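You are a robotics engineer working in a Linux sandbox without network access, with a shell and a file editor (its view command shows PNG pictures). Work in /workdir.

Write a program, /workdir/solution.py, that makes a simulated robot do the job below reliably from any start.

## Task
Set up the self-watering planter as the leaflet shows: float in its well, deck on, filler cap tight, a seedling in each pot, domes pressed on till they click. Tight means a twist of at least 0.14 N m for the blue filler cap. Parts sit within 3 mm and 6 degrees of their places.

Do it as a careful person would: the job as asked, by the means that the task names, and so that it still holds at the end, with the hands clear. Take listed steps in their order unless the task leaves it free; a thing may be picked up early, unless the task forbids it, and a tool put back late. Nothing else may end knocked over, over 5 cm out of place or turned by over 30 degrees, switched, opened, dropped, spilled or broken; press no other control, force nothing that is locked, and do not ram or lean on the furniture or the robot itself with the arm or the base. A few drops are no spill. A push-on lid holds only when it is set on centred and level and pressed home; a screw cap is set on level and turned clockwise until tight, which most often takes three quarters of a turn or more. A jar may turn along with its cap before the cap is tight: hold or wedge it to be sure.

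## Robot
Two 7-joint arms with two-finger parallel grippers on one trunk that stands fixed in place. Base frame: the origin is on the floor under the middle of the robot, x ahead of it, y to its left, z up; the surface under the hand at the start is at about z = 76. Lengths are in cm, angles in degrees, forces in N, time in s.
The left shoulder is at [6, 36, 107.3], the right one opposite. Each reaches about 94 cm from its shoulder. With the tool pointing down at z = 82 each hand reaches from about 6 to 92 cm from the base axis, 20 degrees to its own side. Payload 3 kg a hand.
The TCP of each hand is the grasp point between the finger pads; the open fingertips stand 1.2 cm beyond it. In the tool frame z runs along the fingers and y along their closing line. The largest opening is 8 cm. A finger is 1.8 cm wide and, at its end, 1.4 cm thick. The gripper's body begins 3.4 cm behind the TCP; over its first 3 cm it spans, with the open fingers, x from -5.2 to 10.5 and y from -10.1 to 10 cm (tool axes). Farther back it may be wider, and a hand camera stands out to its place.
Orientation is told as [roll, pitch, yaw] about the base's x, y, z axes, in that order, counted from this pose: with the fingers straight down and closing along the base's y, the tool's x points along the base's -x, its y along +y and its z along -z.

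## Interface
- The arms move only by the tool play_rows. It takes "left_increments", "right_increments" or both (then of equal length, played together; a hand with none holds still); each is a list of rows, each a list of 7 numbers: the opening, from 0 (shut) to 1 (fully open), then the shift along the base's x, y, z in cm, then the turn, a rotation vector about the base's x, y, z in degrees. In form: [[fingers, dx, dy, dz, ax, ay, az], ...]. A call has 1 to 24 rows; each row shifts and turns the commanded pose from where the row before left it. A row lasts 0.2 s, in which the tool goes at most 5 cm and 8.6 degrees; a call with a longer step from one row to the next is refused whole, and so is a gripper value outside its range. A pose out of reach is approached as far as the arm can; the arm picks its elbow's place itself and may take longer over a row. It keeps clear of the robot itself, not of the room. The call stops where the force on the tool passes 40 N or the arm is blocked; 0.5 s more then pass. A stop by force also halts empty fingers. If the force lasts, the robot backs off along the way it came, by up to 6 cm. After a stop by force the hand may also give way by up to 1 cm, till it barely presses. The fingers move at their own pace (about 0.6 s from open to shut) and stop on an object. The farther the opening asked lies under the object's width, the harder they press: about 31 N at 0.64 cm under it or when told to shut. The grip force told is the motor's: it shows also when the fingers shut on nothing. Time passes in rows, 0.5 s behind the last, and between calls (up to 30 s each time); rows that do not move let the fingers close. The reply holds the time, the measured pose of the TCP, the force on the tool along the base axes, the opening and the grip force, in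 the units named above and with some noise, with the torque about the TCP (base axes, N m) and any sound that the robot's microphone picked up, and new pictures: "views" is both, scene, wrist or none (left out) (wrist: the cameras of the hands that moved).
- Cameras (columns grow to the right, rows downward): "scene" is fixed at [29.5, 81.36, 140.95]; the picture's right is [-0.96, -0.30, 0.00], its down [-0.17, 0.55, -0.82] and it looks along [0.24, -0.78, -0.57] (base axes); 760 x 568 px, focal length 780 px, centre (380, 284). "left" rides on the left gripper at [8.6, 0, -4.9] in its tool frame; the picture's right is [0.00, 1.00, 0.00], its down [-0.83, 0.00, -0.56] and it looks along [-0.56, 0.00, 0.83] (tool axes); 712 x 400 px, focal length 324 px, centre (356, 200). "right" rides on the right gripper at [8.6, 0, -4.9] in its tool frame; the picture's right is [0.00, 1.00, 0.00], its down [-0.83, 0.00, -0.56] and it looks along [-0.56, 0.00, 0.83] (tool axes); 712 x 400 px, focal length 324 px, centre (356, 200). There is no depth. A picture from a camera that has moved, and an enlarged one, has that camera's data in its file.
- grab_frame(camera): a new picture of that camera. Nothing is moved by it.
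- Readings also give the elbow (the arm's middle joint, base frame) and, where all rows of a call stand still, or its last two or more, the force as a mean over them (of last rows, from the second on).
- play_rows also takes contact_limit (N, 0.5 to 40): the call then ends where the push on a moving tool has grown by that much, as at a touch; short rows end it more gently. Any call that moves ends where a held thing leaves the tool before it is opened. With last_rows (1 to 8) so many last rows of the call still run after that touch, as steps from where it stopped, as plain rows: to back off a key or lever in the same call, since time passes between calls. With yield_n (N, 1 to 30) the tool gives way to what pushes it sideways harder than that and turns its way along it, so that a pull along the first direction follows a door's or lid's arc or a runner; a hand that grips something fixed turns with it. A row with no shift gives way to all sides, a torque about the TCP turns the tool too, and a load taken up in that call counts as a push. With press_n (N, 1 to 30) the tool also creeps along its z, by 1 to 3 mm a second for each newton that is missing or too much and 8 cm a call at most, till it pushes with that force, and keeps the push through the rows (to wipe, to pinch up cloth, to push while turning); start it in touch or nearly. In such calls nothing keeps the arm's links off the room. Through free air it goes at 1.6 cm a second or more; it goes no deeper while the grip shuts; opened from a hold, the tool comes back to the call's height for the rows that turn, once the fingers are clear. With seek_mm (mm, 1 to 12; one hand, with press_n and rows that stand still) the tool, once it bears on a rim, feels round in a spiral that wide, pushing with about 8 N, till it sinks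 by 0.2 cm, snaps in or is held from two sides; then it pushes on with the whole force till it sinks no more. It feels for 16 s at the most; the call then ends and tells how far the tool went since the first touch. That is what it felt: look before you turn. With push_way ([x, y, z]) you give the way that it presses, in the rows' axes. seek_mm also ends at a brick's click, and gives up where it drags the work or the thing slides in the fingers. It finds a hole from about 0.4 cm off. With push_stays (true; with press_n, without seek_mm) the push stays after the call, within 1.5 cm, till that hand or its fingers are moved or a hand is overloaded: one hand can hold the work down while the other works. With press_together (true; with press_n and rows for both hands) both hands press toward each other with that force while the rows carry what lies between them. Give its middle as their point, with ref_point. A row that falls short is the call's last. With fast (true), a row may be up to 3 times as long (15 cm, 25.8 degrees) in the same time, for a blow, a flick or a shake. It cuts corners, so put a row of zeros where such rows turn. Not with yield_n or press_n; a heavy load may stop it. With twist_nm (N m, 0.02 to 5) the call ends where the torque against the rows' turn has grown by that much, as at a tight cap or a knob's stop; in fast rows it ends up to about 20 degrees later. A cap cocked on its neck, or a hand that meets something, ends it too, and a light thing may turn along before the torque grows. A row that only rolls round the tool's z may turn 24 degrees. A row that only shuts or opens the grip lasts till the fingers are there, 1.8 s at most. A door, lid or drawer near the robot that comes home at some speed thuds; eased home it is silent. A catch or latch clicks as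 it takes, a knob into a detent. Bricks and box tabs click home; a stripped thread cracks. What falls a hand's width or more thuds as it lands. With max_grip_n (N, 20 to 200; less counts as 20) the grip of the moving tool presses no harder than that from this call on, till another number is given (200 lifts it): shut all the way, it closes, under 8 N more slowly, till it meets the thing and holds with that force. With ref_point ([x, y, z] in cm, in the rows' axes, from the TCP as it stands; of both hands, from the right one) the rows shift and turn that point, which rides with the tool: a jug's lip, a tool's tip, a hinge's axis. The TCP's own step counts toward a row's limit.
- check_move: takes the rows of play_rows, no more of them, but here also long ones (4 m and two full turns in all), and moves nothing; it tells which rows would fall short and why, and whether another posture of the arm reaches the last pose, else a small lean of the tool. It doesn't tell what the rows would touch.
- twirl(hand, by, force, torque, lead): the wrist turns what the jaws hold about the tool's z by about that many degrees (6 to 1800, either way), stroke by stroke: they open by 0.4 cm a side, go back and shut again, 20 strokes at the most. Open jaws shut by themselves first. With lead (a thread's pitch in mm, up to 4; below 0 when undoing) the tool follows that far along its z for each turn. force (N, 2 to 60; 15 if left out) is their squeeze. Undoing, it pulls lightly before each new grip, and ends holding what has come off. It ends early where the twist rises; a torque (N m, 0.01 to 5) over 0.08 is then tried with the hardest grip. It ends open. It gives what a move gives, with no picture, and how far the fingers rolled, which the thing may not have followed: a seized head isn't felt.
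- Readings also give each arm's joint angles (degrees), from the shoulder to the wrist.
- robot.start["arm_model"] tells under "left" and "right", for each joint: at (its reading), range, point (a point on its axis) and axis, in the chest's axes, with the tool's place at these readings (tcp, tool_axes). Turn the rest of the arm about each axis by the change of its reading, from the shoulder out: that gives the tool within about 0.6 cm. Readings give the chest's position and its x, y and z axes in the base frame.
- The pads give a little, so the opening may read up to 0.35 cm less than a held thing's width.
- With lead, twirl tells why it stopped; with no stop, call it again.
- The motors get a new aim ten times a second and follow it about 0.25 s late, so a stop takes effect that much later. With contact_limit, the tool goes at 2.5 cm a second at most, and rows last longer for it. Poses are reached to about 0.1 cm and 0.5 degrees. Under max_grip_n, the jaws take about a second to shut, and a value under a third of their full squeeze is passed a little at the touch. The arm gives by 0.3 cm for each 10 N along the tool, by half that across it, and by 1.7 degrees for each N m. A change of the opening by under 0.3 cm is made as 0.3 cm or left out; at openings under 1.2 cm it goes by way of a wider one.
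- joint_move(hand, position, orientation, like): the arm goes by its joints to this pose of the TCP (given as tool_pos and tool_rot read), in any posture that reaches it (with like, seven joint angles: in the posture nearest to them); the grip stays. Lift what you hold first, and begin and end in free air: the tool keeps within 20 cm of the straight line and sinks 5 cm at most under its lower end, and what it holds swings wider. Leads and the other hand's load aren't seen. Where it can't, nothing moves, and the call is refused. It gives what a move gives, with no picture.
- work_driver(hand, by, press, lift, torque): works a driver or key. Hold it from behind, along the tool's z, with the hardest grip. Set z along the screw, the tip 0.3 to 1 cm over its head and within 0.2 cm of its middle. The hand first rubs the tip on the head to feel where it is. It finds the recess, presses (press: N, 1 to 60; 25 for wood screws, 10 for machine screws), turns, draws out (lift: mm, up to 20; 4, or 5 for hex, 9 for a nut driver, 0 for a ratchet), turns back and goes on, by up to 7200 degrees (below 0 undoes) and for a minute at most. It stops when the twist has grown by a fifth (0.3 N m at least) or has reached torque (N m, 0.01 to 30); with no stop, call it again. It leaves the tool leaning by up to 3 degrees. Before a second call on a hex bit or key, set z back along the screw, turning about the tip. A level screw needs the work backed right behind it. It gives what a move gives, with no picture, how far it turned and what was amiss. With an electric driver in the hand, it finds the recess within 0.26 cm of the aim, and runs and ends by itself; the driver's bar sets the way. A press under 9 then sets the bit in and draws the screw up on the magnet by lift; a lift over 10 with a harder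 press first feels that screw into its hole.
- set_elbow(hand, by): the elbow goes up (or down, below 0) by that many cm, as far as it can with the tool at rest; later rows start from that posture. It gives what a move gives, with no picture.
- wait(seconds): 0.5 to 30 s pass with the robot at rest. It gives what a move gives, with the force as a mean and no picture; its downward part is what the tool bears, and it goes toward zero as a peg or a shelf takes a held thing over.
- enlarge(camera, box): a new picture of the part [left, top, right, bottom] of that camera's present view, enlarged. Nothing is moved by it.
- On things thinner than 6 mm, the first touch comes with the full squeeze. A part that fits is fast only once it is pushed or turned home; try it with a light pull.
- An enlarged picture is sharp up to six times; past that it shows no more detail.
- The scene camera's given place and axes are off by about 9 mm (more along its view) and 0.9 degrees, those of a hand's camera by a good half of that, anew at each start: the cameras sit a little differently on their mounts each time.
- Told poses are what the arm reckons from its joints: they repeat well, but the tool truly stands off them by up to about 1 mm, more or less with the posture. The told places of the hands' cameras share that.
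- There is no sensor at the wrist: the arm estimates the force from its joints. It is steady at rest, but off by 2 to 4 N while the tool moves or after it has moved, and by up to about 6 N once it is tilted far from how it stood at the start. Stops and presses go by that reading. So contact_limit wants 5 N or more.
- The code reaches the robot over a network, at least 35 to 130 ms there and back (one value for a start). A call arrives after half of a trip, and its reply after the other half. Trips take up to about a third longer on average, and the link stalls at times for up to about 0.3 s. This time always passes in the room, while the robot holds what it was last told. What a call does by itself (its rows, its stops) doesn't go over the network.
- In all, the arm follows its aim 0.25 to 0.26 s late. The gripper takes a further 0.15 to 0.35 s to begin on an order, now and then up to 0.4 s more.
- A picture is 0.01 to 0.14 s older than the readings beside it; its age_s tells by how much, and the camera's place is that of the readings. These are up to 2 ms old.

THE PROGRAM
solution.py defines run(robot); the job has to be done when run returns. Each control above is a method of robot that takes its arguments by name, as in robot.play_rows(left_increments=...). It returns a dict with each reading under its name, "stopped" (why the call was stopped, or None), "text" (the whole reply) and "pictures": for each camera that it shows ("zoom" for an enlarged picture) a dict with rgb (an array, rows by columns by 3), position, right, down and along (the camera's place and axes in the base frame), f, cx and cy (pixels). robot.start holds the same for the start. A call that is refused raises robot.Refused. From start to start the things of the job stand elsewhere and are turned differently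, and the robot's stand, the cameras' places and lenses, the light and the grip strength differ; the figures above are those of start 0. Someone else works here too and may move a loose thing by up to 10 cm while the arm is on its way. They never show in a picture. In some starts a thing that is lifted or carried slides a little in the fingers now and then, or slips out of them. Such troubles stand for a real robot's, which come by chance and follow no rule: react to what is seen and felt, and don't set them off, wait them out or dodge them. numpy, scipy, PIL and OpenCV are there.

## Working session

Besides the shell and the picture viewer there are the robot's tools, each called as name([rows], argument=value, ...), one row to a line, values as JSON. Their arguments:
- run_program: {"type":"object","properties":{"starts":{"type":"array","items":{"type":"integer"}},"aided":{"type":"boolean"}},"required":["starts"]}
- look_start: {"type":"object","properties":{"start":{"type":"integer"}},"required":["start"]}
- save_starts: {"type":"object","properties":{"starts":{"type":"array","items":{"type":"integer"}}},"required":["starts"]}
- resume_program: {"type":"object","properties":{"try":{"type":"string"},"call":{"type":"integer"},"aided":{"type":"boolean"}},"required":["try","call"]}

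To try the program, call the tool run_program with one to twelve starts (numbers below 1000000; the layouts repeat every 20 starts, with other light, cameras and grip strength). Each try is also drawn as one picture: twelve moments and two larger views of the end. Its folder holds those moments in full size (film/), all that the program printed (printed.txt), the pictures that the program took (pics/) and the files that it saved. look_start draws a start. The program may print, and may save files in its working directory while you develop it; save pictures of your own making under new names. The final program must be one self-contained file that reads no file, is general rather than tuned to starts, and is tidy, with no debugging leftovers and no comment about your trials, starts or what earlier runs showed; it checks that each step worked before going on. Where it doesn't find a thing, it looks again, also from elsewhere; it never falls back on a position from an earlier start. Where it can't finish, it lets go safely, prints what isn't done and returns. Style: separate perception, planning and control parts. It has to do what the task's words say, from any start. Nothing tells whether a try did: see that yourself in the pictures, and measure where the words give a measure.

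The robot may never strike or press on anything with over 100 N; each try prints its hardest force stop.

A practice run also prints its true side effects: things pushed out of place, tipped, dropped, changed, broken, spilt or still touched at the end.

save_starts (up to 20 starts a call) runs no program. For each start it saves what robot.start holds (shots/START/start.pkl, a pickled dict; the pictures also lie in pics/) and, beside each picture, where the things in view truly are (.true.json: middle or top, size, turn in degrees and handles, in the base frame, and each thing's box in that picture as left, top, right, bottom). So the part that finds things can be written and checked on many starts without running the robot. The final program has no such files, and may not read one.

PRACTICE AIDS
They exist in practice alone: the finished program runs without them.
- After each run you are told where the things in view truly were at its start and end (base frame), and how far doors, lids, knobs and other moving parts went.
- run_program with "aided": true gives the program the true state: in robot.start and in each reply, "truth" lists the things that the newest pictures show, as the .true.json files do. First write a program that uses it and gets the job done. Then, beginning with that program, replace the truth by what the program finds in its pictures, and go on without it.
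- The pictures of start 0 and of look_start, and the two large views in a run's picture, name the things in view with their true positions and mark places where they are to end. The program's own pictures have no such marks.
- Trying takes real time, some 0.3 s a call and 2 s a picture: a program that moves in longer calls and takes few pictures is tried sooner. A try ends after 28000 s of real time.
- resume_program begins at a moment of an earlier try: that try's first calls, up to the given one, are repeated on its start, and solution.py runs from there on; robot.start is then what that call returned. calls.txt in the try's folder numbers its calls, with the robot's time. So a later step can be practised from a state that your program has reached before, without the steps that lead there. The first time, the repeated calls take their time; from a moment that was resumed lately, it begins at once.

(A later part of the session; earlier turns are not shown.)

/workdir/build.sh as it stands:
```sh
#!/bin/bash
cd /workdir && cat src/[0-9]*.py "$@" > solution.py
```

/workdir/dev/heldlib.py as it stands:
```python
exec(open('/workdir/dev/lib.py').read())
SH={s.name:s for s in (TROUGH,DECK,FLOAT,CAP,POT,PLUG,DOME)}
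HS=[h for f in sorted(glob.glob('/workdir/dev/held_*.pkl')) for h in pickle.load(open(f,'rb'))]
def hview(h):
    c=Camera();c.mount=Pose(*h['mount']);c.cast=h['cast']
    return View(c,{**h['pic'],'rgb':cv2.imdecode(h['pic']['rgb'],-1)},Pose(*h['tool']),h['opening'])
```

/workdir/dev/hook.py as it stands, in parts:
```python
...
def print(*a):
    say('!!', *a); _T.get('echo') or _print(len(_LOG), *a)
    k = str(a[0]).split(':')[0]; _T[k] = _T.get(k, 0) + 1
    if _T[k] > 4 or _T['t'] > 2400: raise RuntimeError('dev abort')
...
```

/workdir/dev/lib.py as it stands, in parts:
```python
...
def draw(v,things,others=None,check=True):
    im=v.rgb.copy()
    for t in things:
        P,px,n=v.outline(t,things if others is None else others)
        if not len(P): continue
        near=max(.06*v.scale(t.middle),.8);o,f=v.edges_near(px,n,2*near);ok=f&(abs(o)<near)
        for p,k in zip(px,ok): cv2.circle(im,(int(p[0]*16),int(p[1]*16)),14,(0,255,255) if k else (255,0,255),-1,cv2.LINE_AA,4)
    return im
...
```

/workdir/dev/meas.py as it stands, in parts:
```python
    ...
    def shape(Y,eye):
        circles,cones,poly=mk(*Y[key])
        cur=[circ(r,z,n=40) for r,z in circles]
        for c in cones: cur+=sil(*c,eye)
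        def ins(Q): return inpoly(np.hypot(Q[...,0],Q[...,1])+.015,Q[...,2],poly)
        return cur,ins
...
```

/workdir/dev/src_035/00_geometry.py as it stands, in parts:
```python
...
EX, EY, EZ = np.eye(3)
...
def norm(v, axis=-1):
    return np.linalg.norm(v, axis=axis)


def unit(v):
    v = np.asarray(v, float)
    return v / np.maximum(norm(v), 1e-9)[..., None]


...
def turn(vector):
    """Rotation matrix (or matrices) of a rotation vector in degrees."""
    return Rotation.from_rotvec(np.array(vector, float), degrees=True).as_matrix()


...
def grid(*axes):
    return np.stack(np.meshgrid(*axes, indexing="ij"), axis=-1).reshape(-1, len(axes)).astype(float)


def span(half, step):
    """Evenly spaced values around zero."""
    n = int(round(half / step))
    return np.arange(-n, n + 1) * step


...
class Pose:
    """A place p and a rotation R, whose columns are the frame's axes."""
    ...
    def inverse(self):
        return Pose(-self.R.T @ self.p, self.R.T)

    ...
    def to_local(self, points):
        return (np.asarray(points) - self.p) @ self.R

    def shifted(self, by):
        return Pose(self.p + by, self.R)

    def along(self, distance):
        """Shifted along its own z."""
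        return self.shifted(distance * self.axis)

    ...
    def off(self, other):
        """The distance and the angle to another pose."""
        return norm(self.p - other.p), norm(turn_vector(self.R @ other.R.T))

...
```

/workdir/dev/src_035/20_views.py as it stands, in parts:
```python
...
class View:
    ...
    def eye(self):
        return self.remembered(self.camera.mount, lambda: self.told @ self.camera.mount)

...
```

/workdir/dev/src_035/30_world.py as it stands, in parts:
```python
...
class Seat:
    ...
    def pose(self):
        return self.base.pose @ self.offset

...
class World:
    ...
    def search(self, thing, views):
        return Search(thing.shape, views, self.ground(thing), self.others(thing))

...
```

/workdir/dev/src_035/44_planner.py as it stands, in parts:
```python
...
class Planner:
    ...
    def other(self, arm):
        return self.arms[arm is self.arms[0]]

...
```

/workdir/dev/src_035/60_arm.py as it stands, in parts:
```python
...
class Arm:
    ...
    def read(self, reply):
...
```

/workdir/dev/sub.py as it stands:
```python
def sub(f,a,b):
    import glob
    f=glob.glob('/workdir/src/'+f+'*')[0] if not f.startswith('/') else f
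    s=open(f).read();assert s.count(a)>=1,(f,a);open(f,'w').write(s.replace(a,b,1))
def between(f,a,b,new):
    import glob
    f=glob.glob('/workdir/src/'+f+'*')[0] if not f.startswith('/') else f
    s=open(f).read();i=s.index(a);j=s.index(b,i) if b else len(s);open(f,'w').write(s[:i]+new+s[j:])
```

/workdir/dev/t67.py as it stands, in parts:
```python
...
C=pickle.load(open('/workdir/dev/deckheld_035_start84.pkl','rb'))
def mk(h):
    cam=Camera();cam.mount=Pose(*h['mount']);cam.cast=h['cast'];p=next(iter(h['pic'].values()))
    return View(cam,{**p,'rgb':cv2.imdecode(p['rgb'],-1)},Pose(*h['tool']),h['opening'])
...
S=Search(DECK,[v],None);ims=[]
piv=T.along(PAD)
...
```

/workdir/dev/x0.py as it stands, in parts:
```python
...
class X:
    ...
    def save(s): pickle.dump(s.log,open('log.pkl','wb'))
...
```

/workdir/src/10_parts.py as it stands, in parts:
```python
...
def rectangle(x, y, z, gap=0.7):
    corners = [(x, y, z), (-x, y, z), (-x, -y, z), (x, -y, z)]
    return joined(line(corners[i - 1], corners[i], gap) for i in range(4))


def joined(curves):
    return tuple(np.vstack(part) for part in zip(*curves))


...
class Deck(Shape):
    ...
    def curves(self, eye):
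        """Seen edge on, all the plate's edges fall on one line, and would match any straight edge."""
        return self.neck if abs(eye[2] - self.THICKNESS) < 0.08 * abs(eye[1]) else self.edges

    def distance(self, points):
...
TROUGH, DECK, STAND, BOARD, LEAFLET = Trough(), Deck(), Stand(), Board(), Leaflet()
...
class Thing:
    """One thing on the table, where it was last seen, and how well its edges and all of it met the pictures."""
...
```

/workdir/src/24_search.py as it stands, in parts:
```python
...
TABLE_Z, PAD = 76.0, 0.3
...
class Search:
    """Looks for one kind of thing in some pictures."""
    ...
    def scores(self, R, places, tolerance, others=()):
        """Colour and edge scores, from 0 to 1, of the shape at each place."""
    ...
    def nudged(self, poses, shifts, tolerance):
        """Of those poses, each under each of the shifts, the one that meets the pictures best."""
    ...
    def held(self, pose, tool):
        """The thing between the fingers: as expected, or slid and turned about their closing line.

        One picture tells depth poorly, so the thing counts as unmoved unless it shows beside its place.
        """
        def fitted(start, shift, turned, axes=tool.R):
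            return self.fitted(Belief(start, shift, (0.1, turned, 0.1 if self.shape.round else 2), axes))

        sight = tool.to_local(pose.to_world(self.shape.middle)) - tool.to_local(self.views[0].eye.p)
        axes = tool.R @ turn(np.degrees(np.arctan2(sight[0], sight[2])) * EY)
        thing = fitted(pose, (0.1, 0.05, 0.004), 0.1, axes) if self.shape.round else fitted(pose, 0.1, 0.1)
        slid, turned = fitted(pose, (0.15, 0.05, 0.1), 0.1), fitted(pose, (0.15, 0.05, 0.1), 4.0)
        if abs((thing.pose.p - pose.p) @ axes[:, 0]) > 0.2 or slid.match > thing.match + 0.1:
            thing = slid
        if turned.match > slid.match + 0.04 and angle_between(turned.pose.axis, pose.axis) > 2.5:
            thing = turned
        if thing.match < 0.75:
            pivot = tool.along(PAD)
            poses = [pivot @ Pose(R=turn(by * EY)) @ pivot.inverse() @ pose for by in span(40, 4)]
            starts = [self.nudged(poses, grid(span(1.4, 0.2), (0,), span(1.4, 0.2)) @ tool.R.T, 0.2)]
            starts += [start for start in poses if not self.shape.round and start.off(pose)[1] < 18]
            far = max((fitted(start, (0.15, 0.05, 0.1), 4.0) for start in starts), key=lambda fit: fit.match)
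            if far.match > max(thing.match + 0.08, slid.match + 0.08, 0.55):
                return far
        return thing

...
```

```bash
cd /workdir && python - <<'E'
exec(open('/workdir/dev/sub.py').read())
sub('24','''            starts += [start for start in poses if not self.shape.round and start.off(pose)[1] < 18]
''','''            starts += poses if self.shape is DECK else []
''')
E
time python dev/t67.py | tail -18; for r in 114 116 104; do echo "### $r"; grep -n -B9 -A5 '!! To' runs/035_start$r/trace.txt | cut -c1-230 ; done
```

```text
held 0.6539569491392468 4.724420310612601 [55.3   0.79 89.56] [55.3, 0.8, 89.5]
0.4 0 0.64 [0.1  0.09]
0.3 8 0.65 [0.04 0.04]
0.3 -8 0.65 [0.09 0.15]
0.7 15 0.0 [ 0.73 15.  ]
0.7 -15 0.42 [ 0.78 14.99]
1 4 0.0 [1.01 4.  ]
0 25 0.65 [0.05 0.16]
0 -25 0.66 [0.05 0.17]
held 0.7188582936690733 0.08710089682380409 [55.37  0.85 89.57] [55.4, 0.9, 89.5]
0.4 0 0.68 [0.08 0.09]
0.3 8 0.71 [0.04 0.18]
0.3 -8 0.71 [0.05 0.17]
0.7 15 0.56 [ 0.73 21.85]
0.7 -15 0.6 [ 0.88 31.87]
1 4 0.61 [ 0.97 26.95]
0 25 0.72 [0.03 0.76]
0 -25 0.72 [0.03 0.69]
### 114
19-  188 134   refit float 1 s0.75 m0.71 n1 [ 64.32 -24.46  79.75] t0  err[ 0.12 -0.06 -0.15] tilt 0.0/0
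20-  192 137   refit float 1 s0.76 m0.73 n1 [ 64.29 -24.45  79.79] t0  err[ 0.09 -0.05 -0.11] tilt 0.0/0
21-  192 137   refit float 2 s0.82 m0.79 n1 [ 64.28 -24.46  79.8 ] t0  err[ 0.08 -0.06 -0.1 ] tilt 0.0/0
22-  209 147   held float m0.59 slid [-0.02 -0.06 -0.02] [-0.03 -0.    0.  ]  err[ 0.09  0.06 -0.14] tilt 0.3/0
23-  209 148   planter ['0.76', '0.76']  err[ 0.08  0.07 -0.09] tilt 0.2/0 yaw0.2
24-  209 148   base trough ['0.76'] [50.58 -5.72 79.91]  err[ 0.08  0.08 -0.09] tilt 0.2/0 yaw0.2
25-  218 152   lowered left 0.01 off [-0.02  0.03  0.01] F [-1.   0.1  1. ] op 0.7 dq 10
26-  222 155   planter ['0.75', '0.75', '0.75']  err[ 0.07  0.08 -0.09] tilt 0.2/0 yaw0.2
27-  222 155   seen_in float False [(0.56, 0.49, [-0.02, -0.01, -0.02], 0.1), (0.68, 0.63, [0.2, 0.02, 0.54], 8.6)]
28:  222 155 !! To put the float in its well: the float does not sit as it should.
29-  242 167   planter ['0.73', '0.73']  err[-0.06  0.01 -0.04] tilt 0.2/0 yaw0.1
30-  242 167   seen_in float True [(0.52, 0.48, [-0.01, 0.01, -0.0], 0.2), (0.6, 0.55, [-0.03, -0.09, 0.36], 1.4)]
31-  242 167 == put the deck on
32-  242 167 take right deck w2.2 cost 9.2 [62.3 -5.8 79.5] y-0 l[ 0. -0.] -> [50.4 -5.8 82.4] tilt 0>0
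33-  254 173   refit deck 1 s0.79 m0.81 n2 [62.32 -5.04 79.26] t0  err[ 0.02 -0.04 -0.04] tilt 0.2/0 yaw-0.0
--
37-  277 188   planter ['0.75', '0.75', '0.75']  err[ 0.01  0.09 -0.09] tilt 0.1/0 yaw0.1
38-  277 188   base trough ['0.72'] [50.51 -5.71 79.91]  err[ 0.01  0.09 -0.09] tilt 0.1/0 yaw0.1
39-  284 192   lowered left 0.02 off [ 0.02 -0.    0.02] F [ 0.2 -0.9  0.8] op 2.09 dq 24
40-  288 195   seen_in deck True [(0.78, 0.79, [-0.01, -0.01, -0.01], 0.6), (0.8, 0.81, [-0.01, -0.01, -0.02], 1.1)]
41-  288 195 == screw the filler cap tight
42-  288 195 take right filler cap w3.3 cost 4.8 [ 56.7 -24.3  78.7] y-45 l[7. 7.] -> [50.5  4.7 83.9] tilt 0>0
43-  299 200   refit filler cap 1 s0.75 m0.72 n1 [ 56.58 -24.24  77.81] t0  err[-0.02 -0.04  0.01] tilt 0.0/0
44-  303 203   refit filler cap 1 s0.72 m0.70 n1 [ 56.54 -24.21  77.85] t0  err[-0.06 -0.01  0.05] tilt 0.0/0
45-  303 203   refit filler cap 2 s0.81 m0.79 n1 [ 56.55 -24.22  77.86] t0  err[-0.05 -0.02  0.06] tilt 0.0/0
46:  314 210 !! To screw the filler cap tight: the fingers did not shut on the filler cap as they should.
47-  324 219   planter ['0.83', '0.83']  err[ 0.06 -0.01 -0.1 ] tilt 0.1/0 yaw0.2
48-  324 219   seen_in deck True [(0.83, 0.83, [-0.04, -0.01, 0.04], 0.1), (0.83, 0.82, [-0.06, -0.01, 0.07], 0.1)]
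49-  324 219   seen_in filler cap False [(0.0, 0.0, [0.0, 0.0, 0.0], 0.0), (0.0, 0.0, [0.0, 0.0, 0.0], 0.0)]
50-  324 219   parts filler cap [([62.2, -26.3, 77.7], 0.82, 0)] doubt
51-  340 231   accept parts filler cap True s0.84 [ 62.18 -26.32  77.8 ]  err[ 0.08 -0.02  0.  ] tilt 4.0/0
### 116
5-  116 102   parts filler cap [([66.9, -13.8, 77.9], 0.83, 0)] doubt
6-  116 102   parts float [([83.6, -27.1, 78.7], 0.71, 0)] doubt
7-  116 102   parts dome [([86.5, -16.4, 78.2], 0.85, 0), ([78.1, -17.6, 79.4], 0.81, 0), ([54.7, -21.6, 78.2], 0.8, 150)] doubt
8-  116 102 == stand the trough firmly
9-  116 102 take right trough w0.95 cost 1.8 [63.1  0.8 82.6] y52 l[-0. -5.] -> [66.   3.8 77. ] tilt 5>0
10-  150 106   refit trough 1 s0.68 m0.79 n2 [60.82  2.87 79.93] t5  err[0.02 0.07 0.03] tilt 5.3/5 yaw-0.4
11-  155 109   refit trough 1 s0.65 m0.80 n2 [60.96  3.05 79.9 ] t5  err[0.16 0.25 0.  ] tilt 5.3/5 yaw-0.4
12-  155 109   refit trough 2 s0.71 m0.85 n1 [60.82  2.87 79.91] t5  err[0.02 0.07 0.01] tilt 5.3/5 yaw-0.4
13-  167 118    play_rows {} stopped in row 6 (right hand): the held thing left the tool; the commanded pose is now the measured one [68.14, 3.29, 87.29] [0.2, -0.3, 1.9]
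14:  168 119 !! To stand the trough firmly: the trough slipped out of the fingers.
15-  194 137   found again trough  [63.97  3.13 80.08] -109  err[-0.13  0.03  0.08] tilt 0.6/0 yaw-0.6
16-  194 137 take left trough w0.95 cost 1.6 [60.9  4.2 82.5] y-109 l[-0.  1.] -> [64.9  4.1 77. ] tilt 1>0
17-  201 141   refit trough 1 s0.74 m0.80 n2 [64.03  3.13 79.97] t1  err[-0.07  0.03 -0.03] tilt 0.6/0 yaw-0.5
18-  206 144   refit trough 1 s0.68 m0.79 n1 [64.04  3.15 79.95] t1  err[-0.06  0.05 -0.05] tilt 0.5/0 yaw-0.5
19-  206 144   refit trough 2 s0.76 m0.83 n1 [64.03  3.13 79.94] t1  err[-0.07  0.03 -0.06] tilt 0.5/0 yaw-0.5
--
145-  804 489   refit seedling 1 s0.71 m0.71 n1 [51.59 16.93 79.19] t0  err[ 0.09  0.03 -0.11] tilt 0.0/0
146-  809 492   refit seedling 1 s0.65 m0.66 n9 [51.63 16.94 79.16] t0  err[ 0.13  0.04 -0.14] tilt 0.0/0
147-  809 492   refit seedling 2 s0.75 m0.76 n1 [51.62 16.94 79.14] t0  err[ 0.12  0.04 -0.16] tilt 0.0/0
148-  822 502   held seedling m0.70 slid [-0.01 -0.01 -0.02] [ 0.   -0.04  0.  ]  err[ 0.06 -0.01 -0.14] tilt 0.1/0
149-  822 503   planter ['0.67', '0.42', '0.69', '0.51', '0.69', '0.69', '0.69', '0.70', '0.67', '0.69']  err[-0.12  0.02 -0.04] tilt 0.1/0 yaw-1.1
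150-  822 503   base pot ['0.79'] [64.93  0.11 81.86]  err[-0.07  0.01 -0.04] tilt 0.1/0
151-  834 508   lowered left 0.01 off [ 0.04 -0.02  0.01] F [ 0.  -0.2  0.8] op 3.2 dq 2
152-  838 511   planter ['0.70', '0.47', '0.70', '0.71', '0.70', '0.70', '0.72', '0.67', '0.70', '0.71']  err[-0.    0.05 -0.05] tilt 0.1/0 yaw-0.4
153-  838 511   seen_in seedling False [(0.3, 0.27, [-0.03, -0.02, -0.01], 0.1), (0.48, 0.47, [-0.0, -0.48, 0.24], 3.1)]
154:  838 511 !! To put seedling 3 in: the seedling does not sit as it should.
155-  850 520   planter ['0.73', '0.73']  err[-0.07 -0.   -0.03] tilt 0.1/0 yaw-0.5
156-  850 520   seen_in seedling True [(0.53, 0.57, [0.02, -0.14, -0.02], 0.4), (0.54, 0.57, [-0.05, -0.4, 0.01], 1.3)]
157-  850 520 == press dome 1 on
158-  850 520 take right dome w4.75 cost 2.6 [ 78.  -17.6  79.7] y15 l[  3. -10.] -> [64.7 12.9 84. ] tilt 0>0
159-  862 526   refit dome 1 s0.78 m0.79 n3 [ 78.16 -17.56  79.39] t0  err[-0.04  0.04 -0.01] tilt 0.0/0
--
187-  976 600   refit dome 2 s0.79 m0.78 n1 [ 54.69 -21.47  78.25] t150  err[-0.01  0.03 -0.05] tilt 150.3/150
188-  989 610   held dome m0.63 slid [-0.01 -0.01 -0.02] [ 0.02 -0.02 -0.02]  err[-0.03  0.   -0.04] tilt 89.0/89
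189-  996 614   lowered left 0.01 off [ 0.06 -0.04  0.01] F [-2.8 -0.1  0.1] op 4.6 dq 4
190- 1000 617   refit dome 1 s0.71 m0.68 n2 [ 47.76 -19.08  78.39] t90  err[-0.04 -0.08  0.09] tilt 89.8/90
191- 1000 617 take left dome w4.75 cost 11.4 [ 48.1 -19.1  78.7] y0 l[  0. -20.] -> [50.9  8.3 76.9] tilt 90>24
192- 1012 624   refit dome 1 s0.75 m0.74 n2 [ 47.7  -19.04  78.34] t89  err[-0.1  -0.04  0.04] tilt 88.6/90
193- 1017 627   refit dome 1 s0.74 m0.74 n2 [ 47.78 -19.05  78.21] t90  err[-0.02 -0.05 -0.09] tilt 89.9/90
194- 1017 627   refit dome 2 s0.81 m0.79 n2 [ 47.79 -19.04  78.2 ] t90  err[-0.01 -0.04 -0.1 ] tilt 89.8/90
195- 1029 636    play_rows {} stopped in row 6 (left hand): the held thing left the tool; the commanded pose is now the measured one [48.71, -13.64, 82.45] [1.8, -0.5, -0.3]
196: 1031 637 !! To press dome 3 on: the dome slipped out of the fingers.
197- 1050 649   seen_in dome False [(0.28, 0.33, [0.03, 0.08, -0.1], 0.3), (0.27, 0.33, [0.0, 0.21, -0.4], 4.6)]
198- 1050 649   parts dome [([39.6, -13.1, 78.2], 0.76, 90)] doubt
199- 1069 662   accept parts dome True s0.76 [ 39.62 -13.06  78.24]  err[ 0.02 -0.06 -0.06] tilt 90.1/90
200- 1069 662 take right dome w4.75 cost 9.7 [ 39.9 -13.2  78.4] y-23 l[20. 46.] -> [64.9  0.1 84. ] tilt 90>0
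201- 1076 666   refit dome 1 s0.77 m0.76 n1 [ 39.61 -13.05  78.22] t90  err[ 0.01 -0.05 -0.08] tilt 90.1/90
### 104
53-  349 230   refit filler cap 2 s0.81 m0.77 n1 [55.21 11.45 84.71] t0  err[-0.09  0.05  0.11] tilt 0.1/0
54-  377 236    twirl {'hand': 'left', 'by': 360, 'force': 25, 'torque': 0.25, 'lead': 3} fingers rolled: 360.0 / strokes: 3 [55.32, 11.39, 85.08] [-1.9, -0.5, -0.3]
55-  415 237    twirl {'hand': 'left', 'by': 360, 'force': 25, 'torque': 0.25, 'lead': 3} fingers rolled: 319.0 / strokes: 4 / stopped: the twist at the wrist rose to the torque asked for [55.23, 11.45, 84.92] [0.5, -0.9, 0.5]
56-  421 242   planter ['0.84', '0.84']  err[-0.06 -0.01 -0.05] tilt 0.1/0 yaw-0.2
57-  421 242   seen_in filler cap True [(0.78, 0.75, [0.05, 0.03, -0.57], 0.3), (0.78, 0.75, [0.18, -0.01, -0.42], 3.1)]
58-  421 242 == put pot 1 in
59-  421 242 take left pot w4.7 cost 3.5 [68.6 26.3 81.5] y-0 l[0. 0.] -> [55.2 -7.8 79.8] tilt 0>0
60-  431 248   refit pot 1 s0.80 m0.81 n1 [68.67 26.27 79.11] t0  err[-0.03  0.07  0.01] tilt 0.0/0
61-  435 251   refit pot 1 s0.78 m0.82 n13 [65.99 21.88 79.07] t0  err[-0.01 -0.02 -0.03] tilt 0.0/0
62:  435 251 !! To put pot 1 in: the pot lies otherwise than planned for.
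63-  435 251 take left pot w4.7 cost 4.2 [66.  21.9 81.6] y15 l[0. 0.] -> [55.2 -7.8 79.8] tilt 0>0
64-  439 255   refit pot 1 s0.82 m0.84 n1 [65.95 21.88 79.09] t0  err[-0.05 -0.02 -0.01] tilt 0.0/0
65-  444 258   refit pot 1 s0.79 m0.81 n1 [65.95 21.87 79.12] t0  err[-0.05 -0.03  0.02] tilt 0.0/0
66-  444 258   refit pot 2 s0.84 m0.87 n1 [65.95 21.87 79.11] t0  err[-0.05 -0.03  0.01] tilt 0.0/0
67-  458 268   held pot m0.69 slid [-0.01  0.01 -0.02] [-0.02  0.04  0.  ]  err[-0.02  0.03  0.01] tilt 0.1/0
real	0m4.240s
user	0m4.165s
sys	0m0.074s
```

```bash
cd /workdir && python - <<'E'
exec(open('/workdir/dev/sub.py').read())
sub('24','''            starts = [self.nudged(poses, grid(span(1.4, 0.2), (0,), span(1.4, 0.2)) @ tool.R.T, 0.2)]
            starts += poses if self.shape is DECK else []
''','''            slides = grid(span(1.4, 0.2), (0,), span(1.4, 0.2)) @ tool.R.T
            starts = [self.nudged(poses, slides, 0.2)]
            if self.shape is DECK:  # its long edges are easily taken for each other
                starts = poses + [self.nudged([start], slides, 0.2) for start in poses]
''')
E
time python dev/t67.py | tail -18; grep -h " held " runs/0[23]*/trace.txt | python -c "
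import sys,re,numpy as np
for l in sys.stdin:
    m=re.search(r'slid \[(.*?)\] \[(.*?)\]',l);s=np.array(m[1].split(),float);r=np.array(m[2].split(),float)
    if np.linalg.norm(s)>.22 or np.linalg.norm(r)>2: print(l.strip()[:140])
"
```

```text
held 0.6539569491392468 4.724420310612601 [55.3   0.79 89.56] [55.3, 0.8, 89.5]
0.4 0 0.64 [0.1  0.09]
0.3 8 0.65 [0.04 0.04]
0.3 -8 0.65 [0.09 0.15]
0.7 15 0.0 [ 0.73 15.  ]
0.7 -15 0.42 [ 0.78 14.99]
1 4 0.0 [1.01 4.  ]
0 25 0.65 [0.05 0.16]
0 -25 0.66 [0.05 0.17]
held 0.7188582936690733 0.08710089682380409 [55.37  0.85 89.57] [55.4, 0.9, 89.5]
0.4 0 0.68 [0.08 0.09]
0.3 8 0.71 [0.04 0.18]
0.3 -8 0.71 [0.05 0.17]
0.7 15 0.59 [ 0.18 12.32]
0.7 -15 0.6 [ 0.88 31.87]
1 4 0.61 [ 0.97 26.95]
0 25 0.72 [0.03 0.76]
0 -25 0.72 [0.03 0.69]
real	0m7.541s
user	0m7.486s
sys	0m0.054s
Traceback (most recent call last):
  File "<string>", line 4, in <module>
    m=re.search(r'slid \[(.*?)\] \[(.*?)\]',l);s=np.array(m[1].split(),float);r=np.array(m[2].split(),float)
                                                          ~^^^
TypeError: 'NoneType' object is not subscriptable
```

```bash
cd /workdir && cat > dev/t68.py <<'E'
exec(open('/workdir/dev/t67.py').read().split('h=C[0]')[0])
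h=C[3]
v=mk(h);P=Pose(*h['pose']);T=Pose(*h['tool']);S=Search(DECK,[v],None);piv=T.along(PAD)
f=S.held(P,T);P=f.pose;print(P.to_local(v.eye.p),P.to_local(T.p))
ims=[draw(v,[f],[])]
Q=(piv@Pose(R=turn(4*EY))@piv.inverse()@P).shifted(EZ)
ims.append(draw(v,[Thing(DECK,Q)],[]))
slides = grid(span(1.4, 0.2), (0,), span(1.4, 0.2)) @ T.R.T
N=S.nudged([piv@Pose(R=turn(-4*EY))@piv.inverse()@Q],slides,.2);print(N.off(P))
ims.append(draw(v,[Thing(DECK,N)],[]))
g=S.held(Q,T);ims.append(draw(v,[g],[]));print(g.match,g.score,f.score)
save(ims)
E
python dev/t68.py;  grep -h " held .*slid" runs/0[23]*/trace.txt | python -c "
import sys,re,numpy as np
for l in sys.stdin:
    m=re.search(r'slid \[(.*?)\] \[(.*?)\]',l);s=np.array(m[1].split(),float);r=np.array(m[2].split(),float)
    if np.linalg.norm(s)>.22 or np.linalg.norm(r)>2: print(l.strip()[:140])
"
```

```text
[0.73 7.96 4.48] [ 0.75 -0.    0.6 ]
(np.float64(0.4243118337940356), np.float64(9.18064056608038e-16))
0.6033114240004924 0.2862838577350028 0.45435268025612185
524 317   held seedling m0.72 slid [ 0.01 -0.01  0.33] [ 0.   -0.07  0.  ]  err[-0.03  0.01  0.1 ] tilt 0.1/0
600 354   held seedling m0.66 slid [0.07 0.02 0.27] [ 0.   -0.01  0.  ]  err[0.04 0.03 0.06] tilt 0.5/1
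159 120   held float m0.67 slid [ 0.15 -0.02 -0.11] [ 0.02 -3.36 -0.01]  err[ 0.02 -0.16 -0.04] tilt 3.3/0
840 514   held dome m0.76 slid [ 0.47 -0.01 -0.13] [-0.02 -2.72 -0.  ]  err[ 0.2  -0.1  -0.18] tilt 2.8/1
323 206   held float m0.62 slid [-0.08 -0.03 -0.27] [ 0.05  0.03 -0.  ]  err[ 0.05  0.01 -0.15] tilt 0.2/1
354 217   held float m0.67 slid [-0.07  0.01  0.  ] [ 0.02  9.73 -0.  ]  err[ 0.41 -0.01 -0.2 ] tilt 9.8/5
246 160   held float m0.47 slid [ 0.34 -0.07 -0.03] [-0.01  0.02 -0.  ]  err[ 0.09 -0.03 -0.51] tilt 0.3/8
209 147   held deck m0.80 slid [-0.01  0.    0.23] [ 0.03 -0.   -0.36]  err[0.04 0.03 0.07] tilt 0.4/1 yaw0.3
544 333   held filler cap m0.71 slid [ 0.29 -0.02 -0.01] [ -0.   -23.35  -0.  ]  err[-0.23  0.03  0.07] tilt 23.3/0
396 255   held deck m0.78 slid [ 0.05 -0.01  0.  ] [ 0.24  2.12 -0.04]  err[-0.12 -0.12 -0.05] tilt 1.7/2 yaw-0.1
490 315   held filler cap m0.64 slid [ 0.08 -0.01 -0.11] [-0.    7.67 -0.  ]  err[-0.02 -0.02  0.07] tilt 7.4/0
768 462   held dome m0.73 slid [-0.03 -0.02  0.31] [-0.07 -0.04  0.03]  err[ 0.14  0.05 -0.06] tilt 0.7/1
416 231   held pot m0.77 slid [0.01 0.01 0.53] [-0.06  0.01 -0.  ]  err[ 0.02 -0.02 -0.03] tilt 0.1/0
651 387   held seedling m0.70 slid [ 0.04 -0.    0.25] [ 0.02 -0.06  0.  ]  err[0.07 0.04 0.06] tilt 0.5/0
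785 434   held pot m0.63 slid [-0.91  0.1   0.68] [ 0.01 -0.76 -0.01]  err[-0.06  0.07  0.09] tilt 15.4/14
1101 639   held seedling m0.67 slid [0.03 0.05 0.29] [ 0.02 -0.05  0.  ]  err[ 0.01 -0.06  0.21] tilt 0.4/1
572 357   held pot m0.75 slid [0.02 0.01 0.26] [-0.02 -0.07 -0.  ]  err[-0.06 -0.04  0.05] tilt 0.2/0
828 532   held dome m0.63 slid [ 1.02 -0.03  1.54] [ 0.01 -0.24 -0.  ]  err[-0.26 -0.16  0.11] tilt 0.5/3
831 536   held dome m0.70 slid [-0.4  -0.06  0.7 ] [ 0.08 -3.36 -0.03]  err[ 0.25  0.15 -0.39] tilt 3.6/3
171 120   held trough m0.67 slid [-0.42 -0.07  0.58] [-0.03  0.51 -0.06]  err[ 0.06  0.09 -0.11] tilt 0.4/1 yaw-0.0
694 415   held seedling m0.69 slid [-0.02  0.03  0.61] [ 0.01 -0.19  0.  ]  err[ 0.1   0.07 -0.13] tilt 0.2/0
356 233   held deck m0.57 slid [ 0.07 -0.04  1.37] [-0.01  7.67  0.32]  err[ 0.57 -0.07 -1.22] tilt 7.7/5 yaw-0.6
358 237   held deck m0.85 slid [-1.17 -0.    0.42] [-0.01  4.67  0.28]  err[ 1.92 -0.14 -0.95] tilt 4.7/13 yaw-0.8
```

View /workdir/v/a.png

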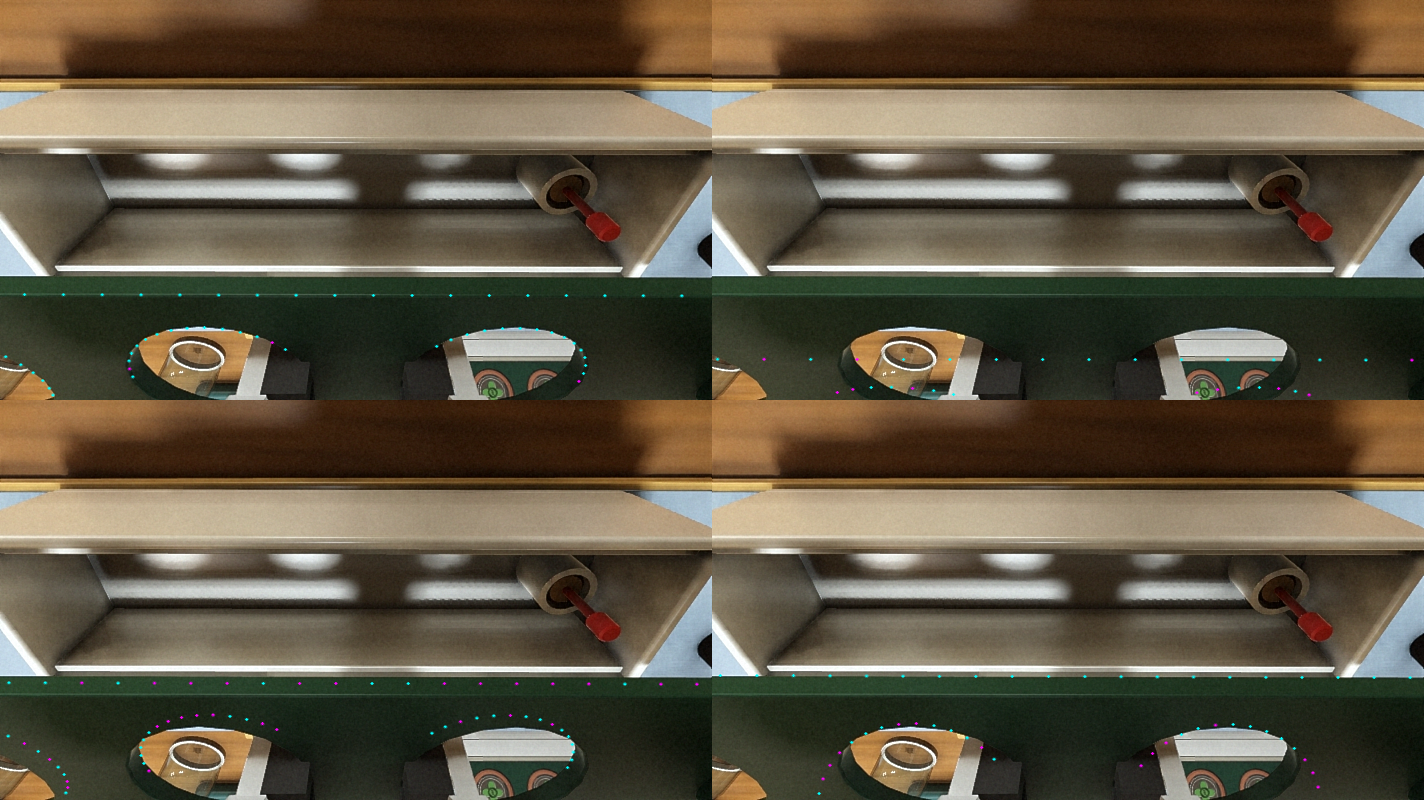

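```bash
cd /workdir && python - <<'E'
exec(open('/workdir/dev/sub.py').read())
sub('10','''        """Seen edge on, all the plate's edges fall on one line, and would match any straight edge."""
        return self.neck if abs(eye[2] - self.THICKNESS) < 0.08 * abs(eye[1]) else self.edges
''','''        """From close by the lower edge counts too. Edge on, the plate is one line, which would match any other."""
        if abs(eye[2] - self.THICKNESS) < 0.08 * abs(eye[1]):
            return self.neck
        return joined([self.edges, rectangle(*self.HALF, 0)]) if norm(eye[1:]) < 11.5 else self.edges
''')
E
python dev/t67.py | tail -18; grep -B8 -A14 "held filler cap m0.71 slid \[ 0.29\|held filler cap m0.64 slid \[ 0.08" runs/0[23]*/trace.txt | cut -c1-200
```

```text
held 0.7143200700100376 4.5104210272706435 [55.32  0.78 89.55] [55.3, 0.8, 89.5]
0.4 0 0.68 [0.06 0.19]
0.3 8 0.7 [0.04 0.26]
0.3 -8 0.69 [0.04 0.2 ]
0.7 15 0.63 [ 0.75 39.42]
0.7 -15 0.54 [ 0.74 14.98]
1 4 0.62 [0.66 4.51]
0 25 0.71 [0.03 0.08]
0 -25 0.71 [0.01 0.16]
held 0.7767991679342002 0.09469782816718458 [55.39  0.85 89.57] [55.4, 0.9, 89.5]
0.4 0 0.75 [0.08 0.48]
0.3 8 0.75 [0.05 0.06]
0.3 -8 0.75 [0.05 0.03]
0.7 15 0.64 [ 0.69 21.41]
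0.7 -15 0.67 [0.28 4.  ]
1 4 0.62 [ 1.11 31.7 ]
0 25 0.78 [0.02 0.46]
0 -25 0.77 [0.03 0.77]
runs/027_start69/trace.txt-  513 313   lowered left 0.22 off [0.14 0.02 0.22] F [ 0.5 -1.1  2.6] op 2.25 dq 20
runs/027_start69/trace.txt-  517 316   planter ['0.64', '0.64']  err[-0.   -0.14 -0.01] tilt 0.1/0 yaw0.5
runs/027_start69/trace.txt-  517 316   seen_in deck True [(0.58, 0.55, [-0.01, -0.02, 0.05], 0.6), (0.85, 0.87, [-0.03, 0.16, 0.2], 4.8)]
runs/027_start69/trace.txt-  517 316 == screw the filler cap tight
runs/027_start69/trace.txt-  517 316 take right filler cap w3.3 cost 5.1 [ 57.  -18.9  78.9] y-75 l[19.  5.] -> [ 55.3 -11.8  83.9] tilt 0>0
runs/027_start69/trace.txt-  523 320   refit filler cap 1 s0.67 m0.74 n1 [ 56.95 -18.85  77.82] t0  err[-0.05 -0.05  0.02] tilt 0.0/0
runs/027_start69/trace.txt-  528 323   refit filler cap 1 s0.75 m0.72 n1 [ 57.   -18.76  77.89] t0  err[0.   0.04 0.09] tilt 0.0/0
runs/027_start69/trace.txt-  528 323   refit filler cap 2 s0.79 m0.81 n1 [ 56.98 -18.8   77.86] t0  err[-0.02 -0.    0.06] tilt 0.0/0
runs/027_start69/trace.txt:  544 333   held filler cap m0.71 slid [ 0.29 -0.02 -0.01] [ -0.   -23.35  -0.  ]  err[-0.23  0.03  0.07] tilt 23.3/0
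runs/027_start69/trace.txt-  544 334   planter ['0.50', '0.51']  err[ 0.06 -0.07  0.02] tilt 0.1/0 yaw0.6
runs/027_start69/trace.txt-  544 334   base deck ['0.56'] [55.28 -1.39 83.48]  err[-0.02  0.01 -0.22] tilt 0.1/5 yaw-0.4
runs/027_start69/trace.txt-  548 337   held filler cap m0.71 slid [-0.01  0.   -0.01] [-0. -0. -0.]  err[-0.1  -0.14  0.21] tilt 0.2/23
runs/027_start69/trace.txt-  548 338   planter ['0.64', '0.64']  err[ 0.03 -0.15 -0.01] tilt 0.1/0 yaw0.3
runs/027_start69/trace.txt-  548 338   base deck ['0.39'] [55.22 -1.46 83.45]  err[-0.08 -0.06 -0.25] tilt 0.1/5 yaw-0.7
runs/027_start69/trace.txt-  556 343   lowered left 0.03 off [0.01 0.04 0.03] F [ 1.2 -1.9 -0.2] op 3.16 dq 29
runs/027_start69/trace.txt-  560 346   planter ['0.49', '0.52']  err[0.06 0.4  0.01] tilt 0.1/0 yaw0.4
runs/027_start69/trace.txt-  560 346   seen_in filler cap False [(0.24, 0.18, [0.03, 0.05, -0.0], 0.0), (0.53, 0.47, [0.36, -0.04, 1.28], 2.8)]
runs/027_start69/trace.txt-  560 346 !! To screw the filler cap tight: the filler cap does not sit as it should.
runs/027_start69/trace.txt-  572 355 !! To screw the filler cap tight: the planter is no longer where it was seen.
runs/027_start69/trace.txt-  596 370 !! To screw the filler cap tight: the trough is not to be found.
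runs/027_start69/trace.txt-  620 383 !! To screw the filler cap tight: the trough is not to be found.
runs/027_start69/trace.txt-  644 396   found again trough  [55.01 -1.32 79.81] -89  err[-0.19 -0.02 -0.19] tilt 3.2/0 yaw0.7
runs/027_start69/trace.txt-  667 406   seen_in filler cap False [(0.37, 0.3, [0.05, -0.04, -0.68], 0.1), (0.7, 0.65, [0.39, -0.41, -0.42], 18.5)]
--
runs/030_start69/trace.txt-  455 293   refit filler cap 1 s0.76 m0.73 n1 [ 56.98 -18.8   77.89] t0  err[-0.02  0.    0.09] tilt 0.0/0
runs/030_start69/trace.txt-  455 293   refit filler cap 2 s0.74 m0.80 n1 [ 56.96 -18.84  77.85] t0  err[-0.04 -0.04  0.05] tilt 0.0/0
runs/030_start69/trace.txt-  471 303   held filler cap m0.60 slid [ 0.03 -0.05  0.04] [-0.01  0.   -0.  ]  err[-0.03 -0.02 -0.02] tilt 0.4/0
runs/030_start69/trace.txt-  471 304   planter ['0.71', '0.38', '0.71', '0.71', '0.69', '0.71', '0.71', '0.66', '0.72', '0.70']  err[-0.03 -0.02 -0.02] tilt 0.1/0 yaw0.5
runs/030_start69/trace.txt-  471 304   base deck ['0.65'] [55.24 -1.53 83.45]  err[-0.06 -0.03  0.05] tilt 0.2/0 yaw-0.5
runs/030_start69/trace.txt-  471 304 == OFFSET filler cap [0.17 0.   0.  ]
runs/030_start69/trace.txt-  478 308    play_rows {'contact_limit': 6.0} stopped in row 10 (right hand): the force on the tool changed by as much as was asked [55.71, -11.99, 86.21] [1.3, -0.9, 0.5]
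runs/030_start69/trace.txt-  486 311   lowered left -0.01 off [-0.01 -0.06 -0.01] F [ 0.4 -0.9  0.8] op 3.16 dq 1
runs/030_start69/trace.txt:  490 315   held filler cap m0.64 slid [ 0.08 -0.01 -0.11] [-0.    7.67 -0.  ]  err[-0.02 -0.02  0.07] tilt 7.4/0
runs/030_start69/trace.txt-  490 316 !! To screw the filler cap tight: the planter is no longer where it was seen.
runs/030_start69/trace.txt-  508 329 !! To screw the filler cap tight: the trough is not to be found.
runs/030_start69/trace.txt-  532 342 !! To screw the filler cap tight: the trough is not to be found.
runs/030_start69/trace.txt-  556 355 !! To screw the filler cap tight: the trough is not to be found.
runs/030_start69/trace.txt-  580 368 !! To screw the filler cap tight: the trough is not to be found.
runs/030_start69/trace.txt-  580 368 Traceback (most recent call last):
runs/030_start69/trace.txt-  File "solution.py", line 2275, in attempt
runs/030_start69/trace.txt-    self.scout.find_missing()
runs/030_start69/trace.txt-    ~~~~~~~~~~~~~~~~~~~~~~~^^
runs/030_start69/trace.txt-  File "solution.py", line 2050, in find_missing
runs/030_start69/trace.txt-    world.find_again(self.doubted, self.views_of(self.doubted.middle, 4, 38))
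runs/030_start69/trace.txt-    ~~~~~~~~~~~~~~~~^^^^^^^^^^^^^^^^^^^^^^^^^^^^^^^^^^^^^^^^^^^^^^^^^^^^^^^^^
runs/030_start69/trace.txt-  File "solution.py", line 2445, in new
runs/030_start69/trace.txt-    r = old(*a, **k); f(r, *a, **k); return r
```

```bash
cd /workdir && python dev/t68.py; cat >> dev/t68.py <<'E'
R0=piv@Pose(R=turn(-4*EY))@piv.inverse()@Q
c,e=S.scores(R0.R,R0.p+slides,.2);i=np.argmin(norm(R0.p+slides-P.p));j=np.argmax(c**.2*e**.8);print(slides[i],c[i],e[i],slides[j],c[j],e[j],slides[e.argmax()],e.max())
E
python dev/t68.py
```

```text
[0.72 7.98 4.49] [0.74 0.02 0.6 ]
(np.float64(0.40725088779406216), np.float64(5.802735950426277e-16))
0.6396377593388549 0.4034623798530438 0.4695819731440856
[0.72 7.98 4.49] [0.74 0.02 0.6 ]
(np.float64(0.40725088779406216), np.float64(5.802735950426277e-16))
0.6396377593388549 0.4034623798530438 0.4695819731440856
[ 0.01 -0.   -1.  ] 0.09255534149229613 0.6122837370242215 [ 0.01 -0.   -1.4 ] 0.2293196677160872 0.6598039215686274 [-0.6  0.  -0.8] 0.6750288350634371
```

```bash
cd /workdir && python - <<'E'
exec(open('/workdir/dev/sub.py').read())
sub('24','''            slides = grid(span(1.4, 0.2), (0,), span(1.4, 0.2)) @ tool.R.T
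            starts = [self.nudged(poses, slides, 0.2)]
            if self.shape is DECK:  # its long edges are easily taken for each other
                starts = poses + [self.nudged([start], slides, 0.2) for start in poses]
''','''            starts = [self.nudged(poses, grid(span(1.4, 0.2), (0,), span(1.4, 0.2)) @ tool.R.T, 0.2)]
            if self.shape is DECK:  # its long edges are easily taken for each other
                starts += [start.shifted(-drop * EZ) for start in poses for drop in (0, 0.45, 0.9)]
''')
E
time python dev/t67.py | tail -18
cat > dev/t69.py <<'E'
"held deck regression on the stored cases"
exec(open('/workdir/dev/heldlib.py').read())
rng=np.random.default_rng(0)
for h in HS:
    sh=SH[h['name']];P=Pose(*h['pose']);T=Pose(*h['tool']);tr=np.array(h['truth']['centre'])
    if sh is not DECK: continue
    v=hview(h);S=Search(sh,[v],None);f=S.held(P,T);row=[]
    for shift,ang in ((.4,0),(.3,8),(.7,18),(0,4)):
        piv=T.along(PAD);Q=(piv@Pose(R=turn(rng.choice([-1,1])*ang*EY))@piv.inverse()@f.pose).shifted(shift*unit(EZ+.3*rng.normal()*T.R[:,0]))
        g=S.held(Q,T);row+=[*g.pose.off(f.pose)]
    print(h['run'][-12:],round(f.match,2),(f.middle-tr).round(2),round(f.pose.tilt,1),h['truth']['tilt'],np.round(row,1))
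E
python dev/t69.py
```

```text
held 0.7143200700100376 4.5104210272706435 [55.32  0.78 89.55] [55.3, 0.8, 89.5]
0.4 0 0.7 [0.01 0.15]
0.3 8 0.71 [0.03 0.26]
0.3 -8 0.69 [0.04 0.2 ]
0.7 15 0.69 [0.1 0.1]
0.7 -15 0.69 [0.06 0.45]
1 4 0.69 [0.02 0.07]
0 25 0.71 [0.03 0.08]
0 -25 0.71 [0.01 0.16]
held 0.7767991679342002 0.09469782816718458 [55.39  0.85 89.57] [55.4, 0.9, 89.5]
0.4 0 0.78 [0.03 0.58]
0.3 8 0.77 [0.04 0.62]
0.3 -8 0.75 [0.05 0.03]
0.7 15 0.77 [0.05 0.52]
0.7 -15 0.76 [0.06 0.21]
1 4 0.78 [0.02 0.39]
0 25 0.78 [0.02 0.46]
0 -25 0.77 [0.03 0.77]
017_start0 0.81 [0.01 0.02 0.02] 0.1 0 [0.1 0.  0.  0.1 0.  0.  0.  0.1]
017_start15 0.82 [-0.04 -0.01  0.04] 0.3 0 [0.1 0.1 0.  0.1 0.  0.  0.  0.1]
017_start8 0.78 [-0.07 -0.01 -0.04] 0.1 0 [0.  0.2 0.  0.1 0.  0.1 0.  0.1]
017_start9 0.82 [-0.1  -0.   -0.04] 0.3 0 [0.1 0.1 0.  0.1 0.  0.1 0.  0.1]
019_start1 0.8 [ 0.02 -0.08  0.02] 0.1 0 [0.  0.1 0.  0.1 0.1 0.1 0.  0. ]
019_start14 0.84 [-0.05 -0.02 -0.04] 0.4 1 [0.1 0.1 0.  0.2 0.  0.2 0.  0.2]
019_start15 0.83 [-0.03 -0.06  0.02] 0.2 0 [0.  0.  0.  0.  0.  0.  0.  0.1]
019_start16 0.82 [-0.05 -0.03  0.03] 0.1 0 [0.1 0.1 0.  0.  0.  0.1 0.  0.1]
019_start16 0.77 [-0.03  0.05 -0.01] 0.3 0 [0.1 0.1 0.1 0.2 0.  0.2 0.  0.3]
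019_start17 0.79 [-0.01  0.06  0.02] 0.2 0 [0.1 0.1 0.  0.1 0.  0.1 0.  0.1]
019_start2 0.8 [-0.07  0.04  0.06] 0.0 0 [0.  0.2 0.  0.2 0.  0.2 0.  0.2]
real	0m10.904s
user	0m10.847s
sys	0m0.056s
```

```bash
cd /workdir && ./build.sh && python dev/unused.py; ./build.sh dev/hook.py && python dev/replay.py 035_start112 | grep -c .
```

```text
never read: []
unused in curves {'eye'}
174
```

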